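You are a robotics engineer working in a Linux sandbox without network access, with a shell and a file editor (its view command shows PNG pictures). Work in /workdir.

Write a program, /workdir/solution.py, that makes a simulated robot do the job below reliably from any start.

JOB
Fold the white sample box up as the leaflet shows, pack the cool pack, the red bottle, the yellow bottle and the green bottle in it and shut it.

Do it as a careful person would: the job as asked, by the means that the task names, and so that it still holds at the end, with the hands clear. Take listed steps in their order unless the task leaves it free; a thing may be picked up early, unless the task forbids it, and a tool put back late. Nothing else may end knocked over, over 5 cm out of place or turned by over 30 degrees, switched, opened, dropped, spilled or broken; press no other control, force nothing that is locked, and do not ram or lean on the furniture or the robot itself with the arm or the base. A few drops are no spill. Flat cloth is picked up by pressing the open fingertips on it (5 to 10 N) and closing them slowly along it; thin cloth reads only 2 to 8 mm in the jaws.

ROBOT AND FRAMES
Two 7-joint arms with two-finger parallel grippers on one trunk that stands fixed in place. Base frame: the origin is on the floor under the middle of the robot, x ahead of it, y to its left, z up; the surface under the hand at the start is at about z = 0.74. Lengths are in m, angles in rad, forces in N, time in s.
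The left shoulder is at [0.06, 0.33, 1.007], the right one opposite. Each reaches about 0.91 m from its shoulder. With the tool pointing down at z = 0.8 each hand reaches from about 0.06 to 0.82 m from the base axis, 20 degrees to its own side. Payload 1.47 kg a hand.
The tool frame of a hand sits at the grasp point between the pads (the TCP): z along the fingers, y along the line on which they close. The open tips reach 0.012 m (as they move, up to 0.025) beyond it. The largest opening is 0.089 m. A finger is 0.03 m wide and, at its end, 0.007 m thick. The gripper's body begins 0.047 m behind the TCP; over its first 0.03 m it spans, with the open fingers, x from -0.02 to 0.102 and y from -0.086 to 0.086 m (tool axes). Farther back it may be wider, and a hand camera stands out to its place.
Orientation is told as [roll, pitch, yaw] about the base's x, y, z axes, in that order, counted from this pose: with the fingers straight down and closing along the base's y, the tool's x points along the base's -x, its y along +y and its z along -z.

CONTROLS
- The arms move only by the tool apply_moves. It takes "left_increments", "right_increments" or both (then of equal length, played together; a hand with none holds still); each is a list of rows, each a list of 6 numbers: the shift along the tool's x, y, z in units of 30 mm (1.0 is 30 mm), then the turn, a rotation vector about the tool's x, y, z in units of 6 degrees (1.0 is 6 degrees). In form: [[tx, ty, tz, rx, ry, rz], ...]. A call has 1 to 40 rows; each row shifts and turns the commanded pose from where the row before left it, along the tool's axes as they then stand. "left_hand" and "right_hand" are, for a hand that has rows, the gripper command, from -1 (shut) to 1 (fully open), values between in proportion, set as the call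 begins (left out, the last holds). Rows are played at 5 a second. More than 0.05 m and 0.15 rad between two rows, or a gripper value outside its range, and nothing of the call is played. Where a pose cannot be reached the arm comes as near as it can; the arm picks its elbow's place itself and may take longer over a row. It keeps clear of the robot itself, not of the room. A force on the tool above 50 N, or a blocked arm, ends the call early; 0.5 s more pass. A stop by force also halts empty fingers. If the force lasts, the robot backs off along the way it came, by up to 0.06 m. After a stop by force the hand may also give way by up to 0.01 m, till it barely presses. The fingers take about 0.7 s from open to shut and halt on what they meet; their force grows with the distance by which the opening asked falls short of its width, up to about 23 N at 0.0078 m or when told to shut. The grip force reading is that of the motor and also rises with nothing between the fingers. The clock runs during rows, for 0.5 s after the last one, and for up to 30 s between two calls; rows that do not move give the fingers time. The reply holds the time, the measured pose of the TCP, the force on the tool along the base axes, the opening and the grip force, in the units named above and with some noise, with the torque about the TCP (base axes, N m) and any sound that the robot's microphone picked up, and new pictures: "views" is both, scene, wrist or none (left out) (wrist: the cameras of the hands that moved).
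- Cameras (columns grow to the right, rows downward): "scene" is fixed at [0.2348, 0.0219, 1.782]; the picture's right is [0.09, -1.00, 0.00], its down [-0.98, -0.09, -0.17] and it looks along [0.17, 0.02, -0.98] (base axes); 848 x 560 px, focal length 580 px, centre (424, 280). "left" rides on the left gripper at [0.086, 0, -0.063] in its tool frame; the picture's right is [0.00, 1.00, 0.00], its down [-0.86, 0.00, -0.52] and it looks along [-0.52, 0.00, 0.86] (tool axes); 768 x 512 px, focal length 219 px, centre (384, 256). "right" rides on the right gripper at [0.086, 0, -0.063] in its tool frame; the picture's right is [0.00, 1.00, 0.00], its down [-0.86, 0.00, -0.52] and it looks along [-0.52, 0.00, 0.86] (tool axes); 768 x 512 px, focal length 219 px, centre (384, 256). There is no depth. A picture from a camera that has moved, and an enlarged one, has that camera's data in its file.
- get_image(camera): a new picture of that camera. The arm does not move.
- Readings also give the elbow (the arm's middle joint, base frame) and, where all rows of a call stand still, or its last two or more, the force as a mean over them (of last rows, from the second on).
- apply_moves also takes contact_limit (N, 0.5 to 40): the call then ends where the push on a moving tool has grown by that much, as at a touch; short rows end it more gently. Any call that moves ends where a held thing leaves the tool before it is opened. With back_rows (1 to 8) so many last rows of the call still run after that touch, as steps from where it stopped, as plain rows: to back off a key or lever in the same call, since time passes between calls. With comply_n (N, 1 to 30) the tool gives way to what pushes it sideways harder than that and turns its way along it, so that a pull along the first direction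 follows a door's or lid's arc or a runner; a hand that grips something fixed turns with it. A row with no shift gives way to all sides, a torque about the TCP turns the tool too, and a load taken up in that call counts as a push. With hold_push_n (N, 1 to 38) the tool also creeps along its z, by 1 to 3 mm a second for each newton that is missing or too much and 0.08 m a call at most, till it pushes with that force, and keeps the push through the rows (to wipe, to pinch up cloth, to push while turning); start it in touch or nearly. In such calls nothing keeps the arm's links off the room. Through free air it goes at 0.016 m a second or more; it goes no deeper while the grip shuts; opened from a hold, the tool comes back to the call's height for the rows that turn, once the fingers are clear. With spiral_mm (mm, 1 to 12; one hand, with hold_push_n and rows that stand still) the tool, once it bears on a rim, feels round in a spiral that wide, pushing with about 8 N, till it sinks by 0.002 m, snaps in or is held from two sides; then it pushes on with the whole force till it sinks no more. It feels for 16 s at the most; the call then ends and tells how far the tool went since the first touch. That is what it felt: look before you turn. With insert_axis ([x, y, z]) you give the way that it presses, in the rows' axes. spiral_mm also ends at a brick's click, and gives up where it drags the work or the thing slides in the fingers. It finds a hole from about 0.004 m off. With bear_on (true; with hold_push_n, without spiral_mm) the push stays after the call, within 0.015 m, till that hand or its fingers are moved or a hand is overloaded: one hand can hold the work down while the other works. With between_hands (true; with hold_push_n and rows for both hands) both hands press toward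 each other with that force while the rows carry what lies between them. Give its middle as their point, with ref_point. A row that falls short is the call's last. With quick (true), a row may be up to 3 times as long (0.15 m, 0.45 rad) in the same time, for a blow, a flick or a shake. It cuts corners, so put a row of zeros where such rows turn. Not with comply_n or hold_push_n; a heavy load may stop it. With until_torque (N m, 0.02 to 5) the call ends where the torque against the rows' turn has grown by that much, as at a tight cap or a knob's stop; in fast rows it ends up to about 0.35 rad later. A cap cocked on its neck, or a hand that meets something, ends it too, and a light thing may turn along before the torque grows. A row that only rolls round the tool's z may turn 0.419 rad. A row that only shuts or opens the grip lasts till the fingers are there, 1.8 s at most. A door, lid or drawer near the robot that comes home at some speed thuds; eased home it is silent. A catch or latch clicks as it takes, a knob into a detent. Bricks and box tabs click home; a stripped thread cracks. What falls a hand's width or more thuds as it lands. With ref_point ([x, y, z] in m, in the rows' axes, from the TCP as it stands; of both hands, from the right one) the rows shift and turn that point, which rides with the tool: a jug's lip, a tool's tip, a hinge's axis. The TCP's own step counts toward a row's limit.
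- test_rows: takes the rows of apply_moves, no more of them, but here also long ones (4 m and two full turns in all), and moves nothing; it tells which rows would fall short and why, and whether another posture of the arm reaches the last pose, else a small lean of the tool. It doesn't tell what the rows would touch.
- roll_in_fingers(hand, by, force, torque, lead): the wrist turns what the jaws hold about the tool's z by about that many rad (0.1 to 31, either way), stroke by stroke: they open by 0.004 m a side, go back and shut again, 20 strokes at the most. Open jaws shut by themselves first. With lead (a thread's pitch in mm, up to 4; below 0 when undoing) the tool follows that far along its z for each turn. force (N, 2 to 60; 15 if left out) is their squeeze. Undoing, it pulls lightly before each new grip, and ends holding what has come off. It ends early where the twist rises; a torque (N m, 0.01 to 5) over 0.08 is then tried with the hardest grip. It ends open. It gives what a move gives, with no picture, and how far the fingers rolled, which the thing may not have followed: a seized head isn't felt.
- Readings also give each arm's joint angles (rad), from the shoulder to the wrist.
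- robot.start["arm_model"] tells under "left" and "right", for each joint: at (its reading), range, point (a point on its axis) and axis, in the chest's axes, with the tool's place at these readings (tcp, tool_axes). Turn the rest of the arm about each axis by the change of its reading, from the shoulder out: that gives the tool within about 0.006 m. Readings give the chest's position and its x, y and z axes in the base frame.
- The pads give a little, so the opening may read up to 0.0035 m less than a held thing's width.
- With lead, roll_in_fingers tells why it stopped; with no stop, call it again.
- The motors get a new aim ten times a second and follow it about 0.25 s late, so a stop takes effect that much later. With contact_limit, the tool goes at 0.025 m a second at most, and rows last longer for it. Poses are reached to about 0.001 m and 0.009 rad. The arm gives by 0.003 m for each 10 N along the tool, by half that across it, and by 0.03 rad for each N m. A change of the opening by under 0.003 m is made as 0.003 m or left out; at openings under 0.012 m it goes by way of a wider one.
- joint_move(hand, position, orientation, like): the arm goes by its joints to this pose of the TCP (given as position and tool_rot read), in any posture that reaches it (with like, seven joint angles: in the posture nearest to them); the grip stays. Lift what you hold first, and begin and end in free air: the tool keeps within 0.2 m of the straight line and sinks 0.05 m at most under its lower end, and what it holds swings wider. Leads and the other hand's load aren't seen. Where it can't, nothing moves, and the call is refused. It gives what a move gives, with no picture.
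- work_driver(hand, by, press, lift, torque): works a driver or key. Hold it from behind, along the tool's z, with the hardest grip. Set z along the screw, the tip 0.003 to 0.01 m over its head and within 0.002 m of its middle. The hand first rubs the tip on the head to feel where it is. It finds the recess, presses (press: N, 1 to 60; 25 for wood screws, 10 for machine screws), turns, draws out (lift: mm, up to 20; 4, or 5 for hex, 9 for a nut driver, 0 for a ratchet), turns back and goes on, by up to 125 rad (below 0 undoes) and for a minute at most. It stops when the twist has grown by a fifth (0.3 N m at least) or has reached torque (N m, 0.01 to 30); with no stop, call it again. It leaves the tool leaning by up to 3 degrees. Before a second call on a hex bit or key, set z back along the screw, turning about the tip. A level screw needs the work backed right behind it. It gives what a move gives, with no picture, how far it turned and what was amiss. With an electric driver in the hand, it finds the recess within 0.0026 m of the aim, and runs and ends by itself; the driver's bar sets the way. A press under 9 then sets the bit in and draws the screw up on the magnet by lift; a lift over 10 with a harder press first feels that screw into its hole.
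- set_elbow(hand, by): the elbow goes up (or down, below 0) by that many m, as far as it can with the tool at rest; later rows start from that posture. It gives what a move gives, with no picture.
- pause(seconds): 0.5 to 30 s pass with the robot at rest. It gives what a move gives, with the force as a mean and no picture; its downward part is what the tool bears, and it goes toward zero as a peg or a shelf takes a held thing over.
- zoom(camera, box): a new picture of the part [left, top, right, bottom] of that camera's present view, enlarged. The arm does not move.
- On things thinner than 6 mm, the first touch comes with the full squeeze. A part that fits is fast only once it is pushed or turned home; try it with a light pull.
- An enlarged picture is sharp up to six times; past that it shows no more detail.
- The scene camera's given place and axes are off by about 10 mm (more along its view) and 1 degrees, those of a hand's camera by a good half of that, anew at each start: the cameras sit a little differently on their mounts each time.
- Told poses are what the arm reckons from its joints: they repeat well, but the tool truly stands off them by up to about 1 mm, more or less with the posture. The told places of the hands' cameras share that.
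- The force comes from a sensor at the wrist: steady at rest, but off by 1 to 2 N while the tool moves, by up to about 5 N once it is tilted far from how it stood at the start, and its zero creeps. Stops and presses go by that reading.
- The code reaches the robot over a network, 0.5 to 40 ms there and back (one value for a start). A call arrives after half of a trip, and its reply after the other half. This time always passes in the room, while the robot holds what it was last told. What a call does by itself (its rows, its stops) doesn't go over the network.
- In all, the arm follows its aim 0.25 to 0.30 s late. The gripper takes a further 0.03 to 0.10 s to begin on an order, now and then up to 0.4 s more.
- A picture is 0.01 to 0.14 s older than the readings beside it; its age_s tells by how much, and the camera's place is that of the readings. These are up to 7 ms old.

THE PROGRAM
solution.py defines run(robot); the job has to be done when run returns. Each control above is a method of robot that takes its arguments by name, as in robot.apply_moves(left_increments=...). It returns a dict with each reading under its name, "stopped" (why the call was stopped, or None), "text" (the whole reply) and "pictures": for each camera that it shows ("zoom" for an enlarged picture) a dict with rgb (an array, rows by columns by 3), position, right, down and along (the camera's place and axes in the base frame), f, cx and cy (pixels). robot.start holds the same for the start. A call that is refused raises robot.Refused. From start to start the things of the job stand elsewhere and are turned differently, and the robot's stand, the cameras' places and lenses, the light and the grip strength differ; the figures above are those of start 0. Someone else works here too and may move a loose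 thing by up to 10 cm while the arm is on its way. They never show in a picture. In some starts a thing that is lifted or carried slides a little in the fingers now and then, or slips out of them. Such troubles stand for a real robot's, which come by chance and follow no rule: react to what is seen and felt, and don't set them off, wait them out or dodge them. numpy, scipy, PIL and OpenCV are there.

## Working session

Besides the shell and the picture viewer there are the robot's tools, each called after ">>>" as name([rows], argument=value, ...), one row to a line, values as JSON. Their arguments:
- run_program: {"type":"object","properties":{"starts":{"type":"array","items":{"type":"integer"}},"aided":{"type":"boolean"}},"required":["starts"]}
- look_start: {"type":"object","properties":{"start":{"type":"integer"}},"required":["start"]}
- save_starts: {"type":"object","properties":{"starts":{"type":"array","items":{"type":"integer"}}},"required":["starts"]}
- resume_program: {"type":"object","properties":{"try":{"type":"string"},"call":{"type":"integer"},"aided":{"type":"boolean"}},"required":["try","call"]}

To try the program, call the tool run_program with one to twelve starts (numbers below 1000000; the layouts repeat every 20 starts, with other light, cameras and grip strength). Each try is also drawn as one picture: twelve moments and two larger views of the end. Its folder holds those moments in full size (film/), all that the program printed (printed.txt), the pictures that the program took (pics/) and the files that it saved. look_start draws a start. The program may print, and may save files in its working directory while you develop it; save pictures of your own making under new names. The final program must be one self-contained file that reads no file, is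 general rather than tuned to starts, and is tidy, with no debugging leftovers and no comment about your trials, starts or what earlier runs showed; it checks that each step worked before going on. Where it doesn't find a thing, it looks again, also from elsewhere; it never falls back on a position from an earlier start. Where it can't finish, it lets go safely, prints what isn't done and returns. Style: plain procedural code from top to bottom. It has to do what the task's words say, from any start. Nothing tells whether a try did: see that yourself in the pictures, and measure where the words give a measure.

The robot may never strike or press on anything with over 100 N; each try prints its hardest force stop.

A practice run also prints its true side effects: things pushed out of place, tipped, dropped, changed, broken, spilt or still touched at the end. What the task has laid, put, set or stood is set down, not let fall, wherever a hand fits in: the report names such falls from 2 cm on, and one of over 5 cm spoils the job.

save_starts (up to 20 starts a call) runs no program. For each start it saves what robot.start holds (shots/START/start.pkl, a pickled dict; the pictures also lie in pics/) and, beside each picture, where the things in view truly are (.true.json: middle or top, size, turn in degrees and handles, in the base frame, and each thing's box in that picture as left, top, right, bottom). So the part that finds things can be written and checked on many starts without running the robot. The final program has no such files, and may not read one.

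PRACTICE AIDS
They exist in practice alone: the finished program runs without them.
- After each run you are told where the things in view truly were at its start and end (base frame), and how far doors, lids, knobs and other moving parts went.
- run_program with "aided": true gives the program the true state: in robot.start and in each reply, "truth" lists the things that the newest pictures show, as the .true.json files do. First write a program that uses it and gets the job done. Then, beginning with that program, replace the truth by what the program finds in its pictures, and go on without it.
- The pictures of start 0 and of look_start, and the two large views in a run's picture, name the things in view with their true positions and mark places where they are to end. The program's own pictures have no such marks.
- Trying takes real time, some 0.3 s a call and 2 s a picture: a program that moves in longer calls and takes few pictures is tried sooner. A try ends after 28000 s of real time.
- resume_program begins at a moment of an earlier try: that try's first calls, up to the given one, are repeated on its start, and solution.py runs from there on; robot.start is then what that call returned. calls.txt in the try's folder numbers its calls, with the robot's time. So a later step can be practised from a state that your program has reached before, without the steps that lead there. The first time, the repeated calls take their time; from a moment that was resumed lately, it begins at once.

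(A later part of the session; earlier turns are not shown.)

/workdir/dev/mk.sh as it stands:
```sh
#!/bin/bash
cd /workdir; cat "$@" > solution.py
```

```bash
cd /workdir; ls; wc -l src/*.py; cat go.sh mk.sh; cat t/steps.py t/nopeek.py t/devlog.py
```

```text
__pycache__
dev
go.sh
mk.sh
pics
runs
shots
solution.py
src
start0
t
   71 src/a_head.py
   94 src/b_model.py
  191 src/c_vision.py
  272 src/d_motion.py
  153 src/e_survey.py
  182 src/f_plan.py
  303 src/g_tray.py
  136 src/h_lid.py
   85 src/i_items.py
  187 src/j_pack.py
  107 src/k_shut.py
   34 src/y_main.py
 1815 total
#!/bin/bash
# go.sh [from] [upto]
cd /workdir; f=${1:+\'$1\'}; u=${2:+\'$2\'}; [ "$1" = "-" ] && f=
printf "\ndef run(robot):\n    stages(robot, STEPS, ${f:-None}, ${u:-None})\n" > /tmp/run.py
./mk.sh t/steps.py $EXTRA /tmp/run.py
#!/bin/bash
cd /workdir; cat src/[a-y]_*.py t/devlog.py "$@" > solution.py; python3 -m py_compile solution.py && wc -l solution.py

STEPS = [('laid', lay_out), ('sides', fold_sides), ('fears', fold_front_ears), ('front', fold_front), ('ears', fold_back_ears), ('wings', fold_lid), ('packed', pack), ('shut', shut)]
D.peek = HANDS; D.show = ['back', 'lid', 'left wing', 'right wing', 'flap', 'left back ear', 'right back ear']
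_work, _let_go = work, let_go
def work(step, look, done, tries=4):
    def done2():
        ok = done()
        if not ok: report('NOT DONE')
        return ok
    return _work(step, look, done2, tries)
def let_go():
    import sys
    print('[%d] TROUBLE' % D.calls, sys.exc_info()[1]); _let_go()
_look_in = look_in
def look_in(name): _look_in(name); report_item(name)
D.peek = ()

# ================= dev only
import pickle, builtins, time as _time, traceback
np.set_printoptions(precision=1, suppress=True, linewidth=170)
D = SimpleNamespace(calls=0, truth={}, fresh={})
def print(*a):
    with open('log.txt', 'a') as f: builtins.print(*a, file=f)
class Proxy:
    def __init__(s, robot):
        s.r = robot; s.start = robot.start; s.Refused = robot.Refused; s.note(robot.start, 'start')
    def note(s, r, name):
        D.fresh = {t['name'].replace('white sample ', ''): t for t in r.get('truth') or []} if r.get('pictures') else D.fresh
        if r.get('pictures'):
            D.truth.update(D.fresh)
            pickle.dump(dict(reply={k: v for k, v in {**getattr(S, 'last', {}), **r}.items() if k != 'pictures'}, pics={k: {a: b for a, b in p.items() if a != 'rgb'} for k, p in r['pictures'].items()},
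                             box=getattr(S, 'box', None), mounts=getattr(S, 'mounts', None), table=getattr(S, 'table', 740.)), open('v%03d.pkl' % D.calls, 'wb'))
        if r.get('stopped'): print('   [%d] STOP' % D.calls, r['stopped'][:90])
        if r.get('heard'): print('   [%d] HEARD' % D.calls, r['heard'])
    def __getattr__(s, name):
        def call(**kw):
            r = getattr(s.r, name)(**kw); D.calls += 1; s.note(r, name); trace(name, kw, r); return r
        return call
TN = {'front': 'front wall', 'top': 'wall top', 'inner': 'inner wall', 'back': 'back wall', 'lid': 'lid', 'flap': 'lid flap', 'left wing': 'left lid wing', 'right wing': 'right lid wing'}
PIV = {'box left side': (-96.5, 0), 'box right side': (96.5, 0), 'box front wall': (0, -69), 'box back wall': (0, 69)}
def true_box(T):
    if 'box' not in T: return None
    b = T['box']; A = [(0, 0)]; B = [b['centre'][:2]]; y = b['yaw']
    for k, v in PIV.items():
        if k in T: A.append(v); B.append(T[k]['pivot'][:2])
    A = np.array(A, float); B = 1000*np.array(B)
    if len(A) > 3:
        H = (A-A.mean(0)).T @ (B-B.mean(0)); y += np.clip(wrap(np.degrees(np.arctan2(H[0, 1]-H[1, 0], H[0, 0]+H[1, 1]))-y), -0.5, 0.5)*0.7
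    c = (B - A @ turn(UP, y)[:2, :2].T).mean(0)
    out = dict(x=c[0], y=c[1], yaw=y)
    for k in PANELS:
        if 'box '+TN.get(k, k) in T and 'now' in T['box '+TN.get(k, k)]: out[k] = T['box '+TN.get(k, k)]['now']
    return out
def short(k): return ''.join(w[0] for w in k.split()) if ' ' in k else k
def report(tag=''):
    b = getattr(S, 'box', None); t = true_box(D.fresh); s = '[%d] t%.0f %s' % (D.calls, S.last['time'], tag)
    if b:
        s += ' box %.0f %.0f %.1f seen %.2f' % (b['x'], b['y'], b['yaw'], b.get('seen', 0))
        if t: s += ' err %s %.1f' % (vec(b['x']-t['x'], b['y']-t['y'], 0) @ box_axes()[:, :2], wrap(b['yaw']-t['yaw']))
        s += ' ' + ' '.join('%s %.0f/%s' % (short(k), b.get(k, 0), '%.0f' % t[k] if t and k in t else '?') for k in PANELS if abs(b.get(k, 0)) > 2 or (t and abs(t.get(k, 0)) > 2))
    print(s)
def save(name):
    st = {k: v for k, v in vars(S).items() if k not in ('robot', 'views')}
    st['last'] = {k: v for k, v in S.last.items() if k != 'pictures'}
    pickle.dump((st, D.calls), open('S_%s.pkl' % name, 'wb'))
def load(robot, path):
    st, D.calls = pickle.load(open(path, 'rb')); S.locked, S.load, S.things, S.laid = {}, False, {}, {}; vars(S).update(st); S.robot = Proxy(robot); S.views = []

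def stages(robot, steps, frm=None, upto=None):
    """frm: 'runs/046_start6:cal'"""
    names = [n for n, _ in steps]
    if frm:
        d, n = frm.split(':'); load(robot, '/workdir/runs/%s/S_%s.pkl' % (d, n)); steps = steps[names.index(n)+1:]
    else: begin(Proxy(robot))
    try:
        for n, f in steps:
            f(); report(n); save(n)
            if n == upto: break
    except Exception:
        print(traceback.format_exc()[-700:]); builtins.print('FAILED in', n, D.calls, traceback.format_exc().splitlines()[-1]); snap('left'); snap('right'); report('failed')

def trace(name, kw, r):
    import sys
    fr = sys._getframe(2); st = []
    while fr and len(st) < 3:
        if fr.f_code.co_name not in ('move', 'go', 'grip', 'snap', '<listcomp>', '<lambda>', 'stages', 'run', 'work'): st.append('%s:%d' % (fr.f_code.co_name, fr.f_lineno))
        fr = fr.f_back
        if fr and fr.f_code.co_name == 'stages': break
    s = '%d %s' % (D.calls, '<'.join(st))
    if 'time' in r:
        keep = S.last; S.last = r
        if getattr(S, 'box', None):
            for h in HANDS:
                if h+'_increments' in kw or kw.get('hand') == h or max(map(abs, r[h+'_force'])) > 3:
                    s += ' | %s%s tip%s F%s g%.1f' % (h[0].upper(), len(kw.get(h+'_increments', [])), fingertips(h), force(h), opening(h))
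        S.last = keep
        if r.get('stopped'): s += ' STOP'
        extra = [l for l in r.get('text', '').splitlines() if 'short' in l or 'reach' in l]
        if extra: s += ' SHORT %s %s %s' % (extra, np.round(r['left_joint angles'], 2).tolist(), np.round(r['right_joint angles'], 2).tolist())
    elif r.get('truth') and getattr(S, 'box', None):
        t = true_box(D.fresh)
        if t: s += ' %s true %s %.1f ' % (kw.get('camera'), vec(t['x']-S.box['x'], t['y']-S.box['y'], 0) @ box_axes()[:, :2], wrap(t['yaw']-S.box['yaw'])) + ' '.join('%s %.0f' % (short(k), t[k]) for k in PANELS if abs(t.get(k, 0)) > 2)
    open('trace.txt', 'a').write(s+'\n')

def peek(tag='', cams=('scene',)):
    if not D.peek: return
    T = {}
    for c in cams: S.robot.get_image(camera=c); T.update(D.fresh)
    t = true_box(T) or {}
    print(tag, ' '.join('%s%s F%s' % (h[0].upper(), fingertips(h), force(h)) for h in HANDS if h in D.peek),
          vec(t['x']-S.box['x'], t['y']-S.box['y'], 0) @ box_axes()[:, :2] if t else '', ' '.join('%s %.0f' % (short(k), T['box '+TN.get(k, k)]['now']) for k in D.show if 'box '+TN.get(k, k) in T))
D.peek = ('right',); D.show = list(PANELS)[1:]

def report_item(name):
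    th = S.things[name]; t = D.fresh.get(name); s = '[%d] %s at %s %.0f miss %.2f' % (D.calls, name, on_tray(th.at), wrap(th.yaw-S.box['yaw']), getattr(th, 'miss', -1))
    if t: s += ' true %s %.0f tilt %s' % (on_tray(1000*np.array(t['centre'])-UP*740), wrap(t['yaw']-S.box['yaw']), t['tilt'])
    print(s)

def arm_gap(r):
    P = {}
    for h in HANDS:
        p, rot, pts, _ = arm_at(h, r[h+'_joint angles']); P[h] = []
        for nm, a, b in (('up', pts[0], pts[3]), ('fore', pts[3], pts[5]), ('wrist', pts[5], pts[6]), ('flange', pts[6], p-rot[:, 2]*120)):
            P[h] += [(nm, a+(b-a)*t) for t in np.linspace(0, 1, 12)]
    A, B = (np.array([q for _, q in P[h]]) for h in HANDS); d = np.linalg.norm(A[:, None]-B[None], axis=2); i, j = np.unravel_index(d.argmin(), d.shape)
    return '%.0f %s/%s' % (d[i, j], P['left'][i][0], P['right'][j][0])
```

```bash
cd /workdir; cat src/a_*.py src/b_*.py src/c_*.py
```

```text
"""Fold the sample box, pack the cool pack and the three bottles in it and shut it.

Lengths are in mm and angles in degrees, except where the robot is spoken to. Heights count from
the table. The box frame sits under the middle of the box's base: x across, y toward the lid.
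"""
import re
from contextlib import suppress
from types import SimpleNamespace

import cv2
import numpy as np
from scipy import ndimage, sparse
from scipy.optimize import least_squares
from scipy.sparse.csgraph import dijkstra
from scipy.spatial.transform import Rotation

HANDS = ('left', 'right')
EX, EY, UP = np.eye(3)
TOOL_DOWN = np.diag([-1.0, 1.0, -1.0])
CAMERA = np.array([86.0, 0.0, -63.0])
TABLE = 740.0
OPEN = 88.8
CARD = 3.0

S = SimpleNamespace()


class Trouble(Exception):
    """A step could not be done."""


# ---------------------------------------------------------------- geometry

def vec(*values):
    return np.array(values, float)


def unit(v):
    return np.asarray(v, float) / np.linalg.norm(v, axis=-1, keepdims=True)


def cos(degrees):
    return np.cos(np.radians(degrees))


def sin(degrees):
    return np.sin(np.radians(degrees))


def wrap(degrees):
    return (degrees + 180) % 360 - 180


def turn(axis, degrees):
    x, y, z = axis
    k = np.array([[0, -z, y], [z, 0, -x], [-y, x, 0]])
    return np.eye(3) + sin(degrees) * k + (1 - cos(degrees)) * k @ k


def axes(fingers, camera):
    """Tool axes from the way that the fingers point and the side that the camera is on."""
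    z = unit(fingers)
    x = unit(camera - z * (z @ camera))
    return np.stack([x, np.cross(z, x), z], 1)


def tip_reach(gap):
    """How far the fingertips stand out beyond the TCP at this opening."""
    return np.sqrt(55 ** 2 - (gap / 2 - 9) ** 2) - 30.04


# ---------------------------------------------------------------- the box as hinged panels

def make_panels():
    """For each panel: its parent, a point of its crease, the way out from the crease, its outline
    on the flat blank and which sides of that outline are cut edges."""
    def across(*half):
        return [(-x, y) for x, y in reversed(half)] + list(half)

    panels = {
        'base': (None, (0, 0), (0, 1), across((96.5, -69), (96.5, 69)), ()),
        'front': ('base', (0, -69), (0, -1), across((97, -69), (97, -112.2)), ()),
        'top': ('front', (0, -112.2), (0, -1), across((93.5, -112.2), (93.5, -119)), ()),
        'inner': ('top', (0, -119), (0, -1), across(
            (93.5, -119), (91, -159.3), (70.5, -159.31), (36, -159.32)), (2, 4, 7)),
        'back': ('base', (0, 69), (0, 1), across((96.5, 69), (96.5, 112)), (0, 2)),
        'lid': ('back', (0, 112), (0, 1), across((92, 112), (92, 240.3)), ()),
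        'flap': ('lid', (0, 240.3), (0, 1), across((87.3, 240.3), (75.5, 274.5)), (0, 2, 3)),
    }
    for side, s in (('left', -1), ('right', 1)):
        def mirrored(*points):
            return [(s * x, y) for x, y in points]

        panels[side + ' side'] = ('base', (s * 96.5, 0), (s, 0), mirrored(
            (96.5, -65.8), (139.5, -65.8), (139.5, 65.8), (96.5, 65.8)), (1,))
        panels[side + ' front ear'] = (side + ' side', (0, -65.8), (0, -1), mirrored(
            (99.3, -65.8), (137.6, -65.8), (137.6, -101), (127.6, -121.1), (99.3, -121.1)), (1, 2, 3))
        panels[side + ' back ear'] = (side + ' side', (0, 65.8), (0, 1), mirrored(
            (99.3, 65.8), (137.6, 65.8), (137.6, 96), (127.6, 116.4), (99.3, 116.4)), (1, 2, 3))
        panels[side + ' wing'] = ('lid', (s * 92, 0), (s, 0), mirrored(
            (92, 118.3), (98.8, 119.8), (106.4, 124.3), (113, 132), (120.8, 143.8), (127, 156.5), (127, 220),
            (92, 233.3)), (2, 3, 4, 5, 6))
    return panels


def make_rims():
    """Points along both rims of every cut edge, and along the outer edges of the front wall's top and
    of the lid: panel, place, direction, way out and face."""
    top, lid = (list(PANELS).index(name) for name in ('top', 'lid'))
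    rims = [(panel, vec(x, y, 0.6), EX, np.zeros(3), -UP) for x in range(-84, 85, 4)
            for panel, y in ((top, -111.2), (top, -120), (lid, 111), (lid, 241.3))]
    rims += [(lid, vec(x, y, 0.6), EY, np.zeros(3), -UP) for x in (-93, 93) for y in range(122, 232, 4)]
    for index, (_, _, _, outline, cuts) in enumerate(PANELS.values()):
        corners = np.array([(x, y, CARD / 2) for x, y in outline])
        for side in cuts:
            a, b = corners[side], corners[(side + 1) % len(corners)]
            along = unit(b - a)
            out = np.cross(along, UP)
            out *= np.sign(out @ (a - corners.mean(0)))
            count = int(np.linalg.norm(b - a) / 4)
            for share in (np.arange(count) + 1) / (count + 1):
                for face in (UP, -UP):
                    rims.append((index, a + share * (b - a) + face * CARD / 2, along, out, face))
    return [np.array(column) for column in zip(*rims)]


PANELS = make_panels()
RIM_PANEL, *RIMS = make_rims()


def panel_frames(box):
    """Rotation and offset that take each panel from the flat blank to where it is on the table."""
    frames = {}
    for name, (parent, crease, out, _, _) in PANELS.items():
        if parent is None:
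            frames[name] = turn(UP, box['yaw']), vec(box['x'], box['y'], 0)
            continue
        rot, offset = frames[parent]
        fold = turn((out[1], -out[0], 0), box.get(name, 0))
        pivot = vec(*crease, CARD / 2)
        frames[name] = rot @ fold, rot @ (pivot - fold @ pivot) + offset
    return frames


def placed_rims(box):
    rots, offsets = (np.array(part)[RIM_PANEL] for part in zip(*panel_frames(box).values()))
    point, along, out, face = (np.einsum('nij,nj->ni', rots, v) for v in RIMS)
    return point + offsets, along, out, face


def hidden_by_card(box, points, eye):
    hidden = np.zeros(len(points), bool)
    for index, (name, (rot, offset)) in enumerate(panel_frames(box).items()):
        local = (points - offset) @ rot
        ray = unit((eye - points) @ rot)
        distance = (CARD / 2 - local[:, 2]) / (ray[:, 2] + 1e-9)
        hit = local[:, :2] + distance[:, None] * ray[:, :2]
        corners = np.array(PANELS[name][3], float)
        sides = np.roll(corners, -1, 0) - corners
        way = hit[:, None] - corners
        cross = sides[:, 0] * way[..., 1] - sides[:, 1] * way[..., 0]
        hidden |= (distance > 2) & (RIM_PANEL != index) & ((cross > 0).all(1) | (cross < 0).all(1))
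    return hidden


# ---------------------------------------------------------------- pictures

def camera(view, mounts=None):
    """Place and axes of a view's camera, corrected for how it truly sits on its mount."""
    error = [(mounts or S.mounts)[view.hand, k] for k in range(6)]
    return (view.position + view.axes @ error[:3],
            view.axes @ Rotation.from_rotvec(np.radians(error[3:])).as_matrix())


def project(view, points, mounts=None):
    eye, rot = camera(view, mounts)
    local = (points - eye) @ rot
    return view.centre + view.f * local[..., :2] / np.maximum(local[..., 2:], 1)


def on_plane(view, pixels, height):
    eye, rot = camera(view)
    rays = np.concatenate([(pixels - view.centre) / view.f, np.ones_like(pixels[..., :1])], -1) @ rot.T
    return eye + rays * (height - eye[2]) / np.minimum(rays[..., 2:], -1e-3)


def sample(image, pixels):
    """The image at these pixels, 0 outside it."""
    pixels = np.asarray(pixels, np.float32) - 0.5
    grid = pixels.reshape(len(pixels), -1, 2)
    return cv2.remap(image, grid, None, cv2.INTER_LINEAR).reshape(pixels.shape[:-1] + image.shape[2:])


def hand_balls(reply, hand):
    """Balls (middle, radius) that together cover a hand and its wrist."""
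    gap = 1000 * reply[hand + '_finger_gap']
    tip = tip_reach(gap)
    balls = [((x, s * (gap / 2 + 5), tip - back), 10)
             for s in (-1, 1) for x in (-11, 0, 11) for back in range(4, 50, 9)]
    balls += [((0, s * (gap / 2 + 10 + share * (36 - gap / 2)), tip - 48 - 20 * share), 19)
              for s in (-1, 1) for share in (0, 0.5, 1)]
    balls += [((0, y, -70), 30) for y in (-40, -20, 0, 20, 40)]
    balls += [((x, 0, z), 50) for x, z in ((0, -100), (55, -100), (0, -150), (0, -200), (0, -250))]
    position, rot = read_pose(reply, hand)
    return [(position + rot @ middle, radius) for middle, radius in balls]


def make_view(reply, hand, key=None):
    """A hand camera's picture, with a mask of the part that the hands leave clear."""
    picture = reply['pictures'][key or hand]
    rgb = np.asarray(picture['rgb'])
    position, rot = read_pose(reply, hand)
    view = SimpleNamespace(
        hand=hand, rgb=rgb, f=picture['f'], centre=vec(picture['cx'], picture['cy']),
        position=position + rot @ CAMERA,
        axes=np.stack([picture['right'], picture['down'], picture['along']], 1),
        light=np.log(cv2.GaussianBlur(rgb.astype(np.float32), (0, 0), 0.6) + 25))
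    eye, rot = camera(view)
    rows, columns = np.mgrid[2:rgb.shape[0]:4, 2:rgb.shape[1]:4]
    rays = unit(np.dstack([columns - view.centre[0], rows - view.centre[1], np.full(rows.shape, view.f)]))
    clear = rays[..., 1] < 0.78 * rays[..., 2]
    for owner in HANDS:
        for middle, radius in hand_balls(reply, owner)[:-5 if owner == hand else None]:
            way = (middle - eye) @ rot
            clear &= rays @ way < np.sqrt(max(way @ way - (radius + S.mount_doubt) ** 2, 0))
    clear[[0, -1]] = clear[:, [0, -1]] = False
    view.clear = cv2.resize(clear.astype(np.float32), rgb.shape[1::-1])
    return view


# ---------------------------------------------------------------- finding the box

def rims_in_view(view, box, mounts=None):
    """The rim points that a view shows, and for each the way in the picture across its edge and
    whether the dark cut face shows on that side."""
    point, along, out, face = placed_rims(box)
    eye, _ = camera(view, mounts)
    sight = unit(eye - point)
    pixel = project(view, point, mounts)
    across = unit(project(view, point + along, mounts) - pixel + 1e-9)[:, ::-1] * (1, -1)
    width = ((project(view, point - face * CARD, mounts) - pixel) * across).sum(1)
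    across *= np.where(width < 0, -1, 1)[:, None]
    dark = ((sight * out).sum(1) > 0) & (abs(width) > 0.7)
    shown = dark | ((sight * face).sum(1) > 0)
    shown &= (abs((sight * along).sum(1)) < 0.93) & ~hidden_by_card(box, point, eye)
    return shown, pixel, across, dark


def edge_maps(view, slack):
    """For eight directions, how clearly an edge of that direction lies within slack pixels."""
    gx, gy = (cv2.Sobel(view.light, -1, *order) / 8 for order in ((1, 0), (0, 1)))
    xx, yy, xy = (cv2.GaussianBlur((a * b).mean(2), (0, 0), 1.0) for a, b in ((gx, gx), (gy, gy), (gx, gy)))
    energy = np.hypot(xx - yy, 2 * xy)
    strength = np.clip((np.sqrt(energy) - 0.012) / 0.03, 0, 1) * view.clear
    direction = np.arctan2(2 * xy, xx - yy)
    disc = cv2.getStructuringElement(cv2.MORPH_ELLIPSE, (2 * slack + 1, 2 * slack + 1))
    maps = np.array([cv2.GaussianBlur(cv2.dilate(
        strength * np.maximum(np.cos(direction - np.float32(k * np.pi / 4)), 0) ** 2, disc), (0, 0), slack / 2)
        for k in range(8)])
    return maps - 0.8 * maps.mean(0)


def edge_score(view, maps, points, along):
    """The summed edge evidence for each set of points, which run in these directions."""
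    pixel = project(view, points)
    way = project(view, points + along) - pixel
    kind = np.round(np.arctan2(way[..., 0], -way[..., 1]) * 8 / np.pi).astype(int) % 8
    column, row = np.clip(pixel, 0, np.array(maps.shape[:0:-1]) - 1).astype(int).T
    return maps[kind, row.T, column.T].sum(-1)


def search_box(views, box, spread, turning, step):
    """The likeliest places of a box of this shape, up to spread and turning away from its own."""
    maps = [edge_maps(view, max(2, round(0.7 * step * view.f / camera(view)[0][2]))) for view in views]
    shown = np.any([rims_in_view(view, box)[0] for view in views], 0)
    keep = np.flatnonzero(shown & (RIMS[3][:, 2] > 0) | shown & ~np.roll(shown, 1))[::3]
    points, along = (part[keep] for part in placed_rims(box)[:2])
    pivot = points.mean(0) * (1, 1, 0)
    shifts = np.arange(-spread, spread + 1, step)
    shifts = np.stack(np.meshgrid(shifts, shifts, [0], indexing='ij'), -1).reshape(-1, 1, 3)
    turns = np.arange(-turning, turning + 0.1, step / 2.5)
    scores = np.array([sum(edge_score(view, m, (points - pivot) @ turn(UP, t).T + pivot + shifts,
                                      along @ turn(UP, t).T) for view, m in zip(views, maps)) for t in turns])
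    cube = scores.reshape(len(turns), *[round(len(shifts) ** 0.5)] * 2)
    peaks = np.flatnonzero(cube == ndimage.maximum_filter(cube, 5))
    for peak in peaks[np.argsort(-scores.flat[peaks])][:4]:
        t, shift = turns[peak // len(shifts)], shifts[peak % len(shifts), 0]
        x, y, _ = turn(UP, t) @ (vec(box['x'], box['y'], 0) - pivot) + pivot + shift
        yield dict(box, x=x, y=y, yaw=wrap(box['yaw'] + t))


def match_edges(view, box, mounts, reach):
    """For each rim point in view, the likeliest edge within reach steps across it. A step is a pixel,
    or a millimetre where that is more."""
    shown, pixel, across, dark = rims_in_view(view, box, mounts)
    index = np.flatnonzero(shown & (sample(view.clear, pixel) > 0.99))
    if not len(index):
        return index, pixel[index], across[index], np.zeros(0)
    eye, rot = camera(view, mounts)
    size = np.maximum(1, view.f / ((placed_rims(box)[0][index] - eye) @ rot[:, 2:]))
    pixel, across, dark = pixel[index], across[index] * size, dark[index]
    steps = np.arange(-reach - 1, reach + 1.1, 0.5)
    strip = pixel[:, None, None] + steps[:, None, None] * across[:, None, None]
    strip = strip + np.arange(-2, 3)[:, None] * (across[:, ::-1] * (1, -1))[:, None, None]
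    profile = sample(view.light, strip).mean(2)
    slope, steps = profile[:, 2:] - profile[:, :-2], steps[1:-1]
    strength = np.where(dark[:, None], -slope.mean(2), np.sqrt((slope ** 2).mean(2)))
    strength[sample(view.clear, strip[:, 1:-1, 2]) < 0.99] = 0
    left, middle, right = strength[:, :-2], strength[:, 1:-1], strength[:, 2:]
    merit = (middle >= left) * (middle > right) * np.sqrt(np.maximum(middle - 0.012, 0))
    merit *= np.exp(-(steps[1:-1] / reach) ** 2)
    best = np.arange(len(index)), merit.argmax(1)
    fine = 0.25 * (left - right)[best] / np.minimum((left - 2 * middle + right)[best], -1e-6)
    found = pixel + across * (steps[1:-1][best[1]] + np.clip(fine, -0.5, 0.5))[:, None]
    return index, found, across / size ** 2, (merit[best] > 0) * np.clip((middle[best] - 0.012) / 0.03, 0, 1)


def fit_box(views, box, doubt, reaches=(8, 6, 4, 3, 2, 2)):
    """Move the box's place, its folds or the cameras' mounts, each as far as its doubt suggests,
    till the rims lie on the pictures' edges. 'seen' tells which share of them then do, 'merit' how
    many more than by chance."""
    prior = {**S.mounts, **box}
    keys, spread = list(doubt), np.array(list(doubt.values()), float)

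    def varied(change):
        return {**prior, **{k: prior.get(k, 0) + c for k, c in zip(keys, change * spread)}}

    def misses(change):
        state = varied(change)
        points = placed_rims(state)[0]
        return np.concatenate([((project(view, points[index], state) - found) * across).sum(1)
                               for view, (index, found, across, _) in zip(views, matches)])

    change = np.zeros(len(keys))
    for reach in reaches:
        matches = [match_edges(view, varied(change), varied(change), reach) for view in views]
        strength = np.concatenate([match[3] for match in matches])
        miss = misses(change)
        slopes = np.zeros((len(miss), len(keys)))
        for k, nudge in enumerate(np.eye(len(keys)) / 1000):
            slopes[:, k] = 1000 * (misses(change + nudge) - miss)
        step = np.zeros(len(keys))
        for _ in range(8):
            weight = 0.5 * strength / (1 + ((miss + slopes @ step) / (0.35 * reach)) ** 2) ** 2
            step = -np.linalg.solve(slopes.T * weight @ slopes + np.eye(len(keys)),
                                    slopes.T * weight @ miss + change)
        change = change + step
    state = varied(change)
    good = strength * (abs(misses(change)) < 1)
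    return {**state, 'seen': good.sum() / max(len(good), 1), 'merit': (good - 0.3).sum()}


def merit_of(views, box):
    return fit_box(views, box, {}, (2,))['merit']
```

```bash
cd /workdir; cat src/d_*.py src/e_*.py
```

```text
# ---------------------------------------------------------------- the arms

JOINT_GIVE = vec(0.9, 0.78, 1.05, 1.25, 0.8, 1.2, 1.0) * 1e-6


def read_pose(reply, hand):
    rot = Rotation.from_euler('xyz', reply[hand + '_tool_rot']).as_matrix() @ TOOL_DOWN
    return 1000 * np.array(reply[hand + '_position']) - UP * TABLE, rot


def read_arm(start, hand):
    model, chest = start['arm_model'][hand], np.array(start['chest axes'])
    origin = 1000 * np.array(start['chest position']) - UP * TABLE
    return SimpleNamespace(
        at=np.array(model['at']), limits=np.array(model['range']).T,
        points=origin + 1000 * np.array(model['point']) @ chest, axes=unit(np.array(model['axis']) @ chest),
        tcp=origin + 1000 * np.array(model['tcp']) @ chest,
        rot=Rotation.from_matrix((np.array(model['tool_axes']) @ chest).T).as_matrix())


def arm_at(hand, joints):
    """The tool's pose at these joint angles, and the place and direction of each joint's axis."""
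    arm, rot, offset = S.arms[hand], np.eye(3), np.zeros(3)
    points, directions = np.zeros((2, 7, 3))
    for k in range(7):
        points[k], directions[k] = rot @ arm.points[k] + offset, rot @ arm.axes[k]
        rot = rot @ turn(arm.axes[k], np.degrees(joints[k] - arm.at[k]))
        offset = points[k] - rot @ arm.points[k]
    return rot @ arm.tcp + offset, rot @ arm.rot, points, directions


def posture_for(hand, pose, out=0):
    """Joint angles that reach the pose with the elbow up and so far out to the left, or None."""
    arm = S.arms[hand]
    bearing = heading(pose[0] - 250 * pose[1][:, 2] - arm.points[0])
    easy = vec(np.radians(bearing) * arm.axes[0][2] + out / 80, -out / 300, -out / 80, 1.8, 0, 1.3, 0)
    side = toward(bearing + 90)
    for roll in (0, -2, 2):
        joints = easy + roll * np.eye(7)[6]
        for count in range(50):
            position, rot, points, directions = arm_at(hand, joints)
            miss = np.r_[(pose[0] - position) / 1000, 0.2 * Rotation.from_matrix(pose[1] @ rot.T).as_rotvec()]
            slopes = np.vstack([np.cross(directions, position - points).T / 1000, 0.2 * directions.T])
            inverse = slopes.T @ np.linalg.inv(slopes @ slopes.T + 1e-4 * np.eye(6))
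            step = inverse @ miss * min(1, 0.1 / np.linalg.norm(miss))
            if count < 35:
                swivel = np.r_[np.cross(directions[:3], points[3] - points[:3]) @ side, np.zeros(4)]
                pull = swivel * (out - (points[3] - points[0]) @ side) / 1e5 if out else 0
                step += (np.eye(7) - inverse @ slopes) @ (
                    pull + (easy - joints) * (0, 0.05, 0.3, 0, 0.1, 0.05, 0.02) * (0.1 if out else 1))
            joints = np.clip(joints + step * 0.4 / max(0.4, abs(step).max()),
                             arm.limits[0] + 0.15, arm.limits[1] - 0.15)
        if np.linalg.norm(miss) < 1e-3 and joints[3] > 0.55:
            return joints
    return None


def give(hand, wrist=1.0):
    """How far the fingertips yield for each newton, in the box's axes. The wrist's share ends at 25 N."""
    position, rot, points, directions = arm_at(hand, S.last[hand + '_joint angles'])
    levers = np.cross(directions, position + 24 * rot[:, 2] - points).T
    world = levers * JOINT_GIVE @ levers.T + wrist * (0.19 * np.eye(3) + 0.08 * np.outer(rot[:, 2], rot[:, 2]))
    return box_axes().T @ world @ box_axes()


def box_axes():
    return turn(UP, S.box['yaw'])


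def on_box(tip, rot, gap=0.0, point=(0, 0), box=None):
    """The pose that puts a point at the level of the fingertips at tip; all in the box's frame."""
    box = box or S.box
    frame = turn(UP, box['yaw'])
    return vec(box['x'], box['y'], 0) + frame @ (tip - rot @ vec(*point, tip_reach(gap))), frame @ rot


def shifted(hand, by):
    position, rot = S.aim[hand]
    return position + box_axes() @ by, rot


def opening(hand):
    return 1000 * S.last[hand + '_finger_gap']


def fingertips(hand):
    position, rot = read_pose(S.last, hand)
    return (position + rot[:, 2] * tip_reach(opening(hand)) - (S.box['x'], S.box['y'], 0)) @ box_axes()


def aimed_tips(hand):
    position, rot = S.aim[hand]
    return (position + rot[:, 2] * tip_reach(0) - (S.box['x'], S.box['y'], 0)) @ box_axes()


def force(hand):
    return np.array(S.last.get(hand + '_mean force', S.last[hand + '_force'])) @ box_axes()


def other(hand):
    return HANDS[hand == 'left']


def take_reply(reply):
    S.last = reply
    S.clicks += str(reply.get('heard', '')).count('click')
    return reply


def between(a, b, share):
    swing = Rotation.from_matrix(a[1].T @ b[1]).as_rotvec()
    return a[0] + share * (b[0] - a[0]), a[1] @ Rotation.from_rotvec(share * swing).as_matrix()


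def increment(a, b):
    swing = Rotation.from_matrix(a[1].T @ b[1]).as_rotvec(degrees=True)
    return np.r_[(b[0] - a[0]) @ a[1] / 30, swing / 6]


def distance(a, b):
    """By how many millimetres and degrees two poses differ."""
    return np.linalg.norm(increment(a, b).reshape(2, 3), axis=1) * (30, 6)


def rows_through(goals, step, swing):
    """Poses for both hands that lead through the goals by at most step and swing at a time."""
    rows = [dict(S.aim)]
    for goal in goals:
        last = rows[-1]
        count = max(1, int(np.ceil(max((distance(last[hand], goal[hand]) / (step, swing)).max()
                                       for hand in goal) - 1e-6)))
        rows += [{**last, **{hand: between(last[hand], goal[hand], (n + 1) / count) for hand in goal}}
                 for n in range(count)]
    return rows


def move(paths, grips=None, step=30, swing=7, settle=0, touch=None, carrying=False):
    """Take the hands through their poses together and set the openings in grips. True if the end
    was reached, False if a touch or a lost load came first."""
    grips = grips or {}
    paths = {hand: [path] if isinstance(path, tuple) else list(path) for hand, path in paths.items()}
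    paths.update({hand: [S.aim[hand]] for hand in grips if hand not in paths})
    goals = [{hand: path[min(k, len(path) - 1)] for hand, path in paths.items()}
             for k in range(max(map(len, paths.values())) + settle)]
    moving, end = list(paths), goals[-1]
    for _ in range(16):
        rows = rows_through(goals, step, swing)
        order = {hand + '_increments': [increment(a[hand], b[hand]).tolist() for a, b in zip(rows, rows[1:41])]
                 for hand in moving}
        order.update({hand + '_hand': float(np.clip(2 * gap / OPEN - 1, -1, 1)) for hand, gap in grips.items()})
        if touch:
            order['contact_limit'] = touch
        reply = take_reply(S.robot.apply_moves(**order))
        short = re.findall(r'(left|right) hand out of reach\D*(\d+)', reply['text'])
        if reply['stopped']:
            S.aim, moving = {hand: read_pose(reply, hand) for hand in HANDS}, HANDS
            let_go = 'left the tool' in reply['stopped']
            if not let_go and not touch:
                raise Trouble('an arm was stopped: ' + reply['stopped'])
            if carrying or not let_go:
                return False
            row = re.search(r'row (\d+)', reply['stopped'])
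            goals = rows[min(int(row[1]) if row else 40, len(rows) - 1):]
            continue
        done = int(short[0][1]) if short else min(40, len(rows) - 1)
        S.aim, goals = {**rows[done], **{hand: read_pose(reply, hand) for hand, _ in short}}, rows[done + 1:]
        if not goals:
            break
    if goals or any((distance(S.aim[hand], end[hand]) > (8, 5)).any() for hand in end):
        raise Trouble('an arm fell short of where it had to be')
    return True


def go(hand, path, gap=None, **how):
    return move({hand: path}, None if gap is None else {hand: gap}, **how)


def grip(hand, gap, settle=3):
    move({}, {hand: gap}, settle=settle)


def lower(hand, pose):
    """Go down gently to a pose in free air."""
    if not go(hand, pose, step=20, settle=2, touch=6):
        go(hand, shifted(hand, UP * 25))
        raise Trouble(f'the {hand} hand met something on its way down')


def swing_to(hand, pose, out=0):
    """Go by the joints to a pose high above the table, with the elbow up; by rows where that cannot be."""
    joints = posture_for(hand, pose, out)
    try:
        reply = joints is not None and take_reply(S.robot.joint_move(
            hand=hand, position=((pose[0] + UP * TABLE) / 1000).tolist(), like=joints.tolist(),
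            orientation=Rotation.from_matrix(pose[1] @ TOOL_DOWN).as_euler('xyz').tolist()))
    except S.robot.Refused:
        reply = None
    if not reply:
        travel({hand: pose}, 150)
    elif reply['stopped']:
        S.aim = {hand: read_pose(reply, hand) for hand in HANDS}
        raise Trouble('an arm was stopped: ' + reply['stopped'])
    else:
        S.aim[hand] = pose


def heading(v):
    return np.degrees(np.arctan2(v[1], v[0]))


def toward(degrees):
    return vec(cos(degrees), sin(degrees), 0)


def roll_of(hand, pose):
    """How far the camera's side is turned from pointing away from the shoulder."""
    side = pose[1][:, 0] - pose[1][2, 0] * (pose[1][:, 2] - UP) / (pose[1][2, 2] - 1)
    return wrap(heading(side) - heading(pose[0] - S.arms[hand].points[0]))


def way_to(hand, pose, clear):
    """Poses that take a hand up to where its fingertips are clear, across and down to pose, without
    turning its wrist through the limit."""
    start, end = ((position + UP * max(0, clear + 24 - position[2]), rot) for position, rot in (S.aim[hand], pose))
    middle = between(start, end, 0.5)
    if abs(roll_of(hand, end) - roll_of(hand, start)) > 150:
        roll = (roll_of(hand, end) + roll_of(hand, start)) / 2
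        middle = middle[0], axes(-UP, toward(heading(middle[0] - S.arms[hand].points[0]) + roll))
    return [start, middle, end, pose]


def travel(poses, clear, grips=None):
    move({hand: way_to(hand, pose, clear) for hand, pose in poses.items()}, grips, step=35, swing=8, settle=1)


def fly(hand, pose, gap, out=0):
    """Go high over everything to a pose, and set the elbow right before coming down."""
    path = way_to(hand, pose, 170)
    go(hand, path[:-1], gap, step=35, swing=8)
    swing_to(hand, path[-2], out)
    go(hand, pose, settle=1)


def let_go():
    """Set down what is carried, loosen the fingers and draw both hands back and up."""
    if S.load and opening('right') > 20:
        position, rot = S.aim['right']
        go('right', (vec(*position[:2], 0), rot), step=20, touch=3, carrying=True)
    S.load = False
    for hand in HANDS:
        if opening(hand) > 0.5:
            grip(hand, min(OPEN, opening(hand) + 10))
    paths = {}
    for hand, (position, rot) in S.aim.items():
        back = position - 50 * rot[:, 2] * (position[2] < 220)
        paths[hand] = [(back, rot), (vec(*back[:2], max(back[2], 150)), rot)]
    move(paths, step=15)


def work(step, look, done, tries=4):
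    """Do a step and look at what came of it, till it is done. After a mishap, let go first."""
    reason = 'the card does not stay as it was put'
    for _ in range(tries):
        try:
            step()
        except Trouble as trouble:
            reason = str(trouble)
            let_go()
        look()
        if done():
            return
    raise Trouble(reason)
# ---------------------------------------------------------------- keeping track of the box

MIDDLE = vec(0, 57, 0)
PLACE = dict(x=15, y=15, yaw=8)


def snap(hand):
    return make_view({**S.last, 'pictures': S.robot.get_image(camera=hand)['pictures']}, hand)


def lookout(hand, spot, height, roll=0, tilt=16):
    """A pose with the camera over a spot, or as near to it as the arm reaches with ease."""
    away = heading(spot[:2] - S.arms[hand].points[0, :2])
    side = toward(away + roll)
    rot = axes(side * sin(tilt) - UP * cos(tilt), side)
    for short in sorted(range(-150, 400, 30), key=abs):
        pose = vec(*spot[:2], height) - toward(away) * short - rot @ CAMERA, rot
        if pose[0][0] < 600 and posture_for(hand, pose) is not None:
            return pose
    raise Trouble(f'the {hand} arm cannot look there')


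def parked(hand):
    return lookout(hand, vec(440, 540 if hand == 'left' else -220), 300)


def box_point(point, box=None):
    box = box or S.box
    return vec(box['x'], box['y'], 0) + point @ turn(UP, box['yaw']).T


def mount_doubt(*hands):
    return {(hand, k): doubt for hand in hands for k, doubt in enumerate((5, 5, 10, 0.6, 0.6, 0.6))}


def without_mounts(state):
    return {key: value for key, value in state.items() if key not in S.mounts}


def apart(a, b):
    """How far the box's corners lie apart between two places."""
    corners = vec(96, 69, 0) * [(1, 1, 0), (1, -1, 0), (-1, 1, 0), (-1, -1, 0)]
    return np.linalg.norm(box_point(corners, a) - box_point(corners, b), axis=1).max()


def spot_blank(view):
    """The flat blank, wherever a view shows it, or None."""
    nadir = camera(view)[0]
    fits = [fit_box([view], box, {**PLACE, **mount_doubt(view.hand)})
            for box in search_box([view], dict(x=nadir[0] + 40, y=nadir[1], yaw=0), 276, 180, 12)]
    best = max(fits, key=lambda fit: fit['merit'])
    return without_mounts(best) if best['seen'] > 0.7 and best['merit'] > 80 else None


def find_blank(spot):
    """Look for the flat blank from above a spot, then from elsewhere; give the view that found it."""
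    for spot in (spot, vec(480, 250), vec(420, 430), vec(600, 250), vec(440, 80)):
        travel({'left': lookout('left', spot, 320)}, 150, {'left': 0})
        view = snap('left')
        S.box = spot_blank(view)
        if S.box:
            return view
    raise Trouble('the blank is not to be seen')


def watching(hand, height=170):
    """A pose from which this hand's camera sees the whole box while the other's does so too."""
    return on_box(vec(115 if hand == 'right' else -115, 30, height), axes(vec(0, 0.2, -1), EY))


def calibrate():
    """Look at the flat blank from several sides and work out how the cameras sit on the hands."""
    for _ in range(3):
        views = []
        for hand in HANDS:
            middle = box_point(MIDDLE)
            aside = 110 * toward(heading(middle - S.arms[hand].points[0]) + 90)
            for way in (1, -1):
                travel({other(hand): parked(other(hand)),
                        hand: lookout(hand, middle + way * aside, 280, way * 80)}, 150)
                views.append(snap(hand))
            views.append(snap(other(hand)))
        travel({hand: watching(hand) for hand in HANDS}, 150)
        views += [snap(hand) for hand in HANDS]
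        S.box = spot_blank(views[-2]) or S.box
        fit = fit_box(views, S.box, {**PLACE, **mount_doubt(*HANDS)}, (14, 12, 10, 8, 6, 4, 3, 2, 2))
        S.box = without_mounts(fit)
        alone = [fit_box([views[k]], fit, PLACE) for k in (0, 1, 3, 4, 6, 7)]
        if all(one['seen'] > 0.55 and apart(one, fit) < 3 for one in alone):
            S.mounts, S.mount_doubt = {key: fit[key] for key in S.mounts}, 2
            return
    raise Trouble('the cameras give no steady view of the blank')


def fit_folds(views, box, folds):
    """Fit the box's place and the folds, after trying each of these through its range of angles."""
    box = fit_box(views, box, dict(x=4, y=4, yaw=2))
    for name, (low, high) in folds.items():
        tried = [{**box, name: angle} for angle in np.arange(low, high + 1, 2.5)]
        box = max(tried, key=lambda state: merit_of(views, state))
    bent = {name: 3 for name in PANELS if name in folds or name in box and name not in S.locked}
    return fit_box(views, box, dict(bent, x=3, y=3, yaw=1.5), (4, 3, 2, 2))


def trusted(fit):
    return fit['seen'] > 0.55 and fit['merit'] > 25 or fit['merit'] > 110


def track(hands, folds=None):
    """Update the box from these hands' cameras where they stand. False if it is not made out."""
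    views, folds = [snap(hand) for hand in hands], folds or {}
    fit = fit_folds(views, S.box, folds)
    if not trusted(fit) or fit['seen'] < 0.75:
        fits = [fit_folds(views, fit_box(views, box, PLACE), folds)
                for box in search_box(views, S.box, 136, 45, 8)]
        best = max(fits, key=lambda one: one['merit'])
        if best['merit'] > 1.25 * fit['merit'] + 5 or not trusted(fit) and best['merit'] > fit['merit']:
            fit = best
    if trusted(fit):
        S.box = without_mounts(fit)
    return trusted(fit)


def overview(folds=None, hands=HANDS):
    """Look at the box from above, and from higher up if that is not enough."""
    for height in (170, 230, 280):
        travel({hand: watching(hand, height) for hand in hands}, 90)
        if track(hands, folds):
            return
    raise Trouble('the box is not to be seen')


def check_place(hands):
    """Update the box from where these hands stand, and end the step if it has been moved.
    False if it is not made out."""
    before, seen = S.box, track(hands)
    if apart(before, S.box) > 15:
        raise Trouble('the box has been moved')
    return seen


def hover(poses, grips, clear=75):
    """Bring the hands to poses(), which follows the box, and make sure that the box is still there."""
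    travel(poses(), clear, grips)
    before = S.box
    if not check_place(list(grips)):
        overview(hands=list(grips))
    elif apart(before, S.box) < 4:
        return
    travel(poses(), clear, grips)
    check_place(list(grips))
```

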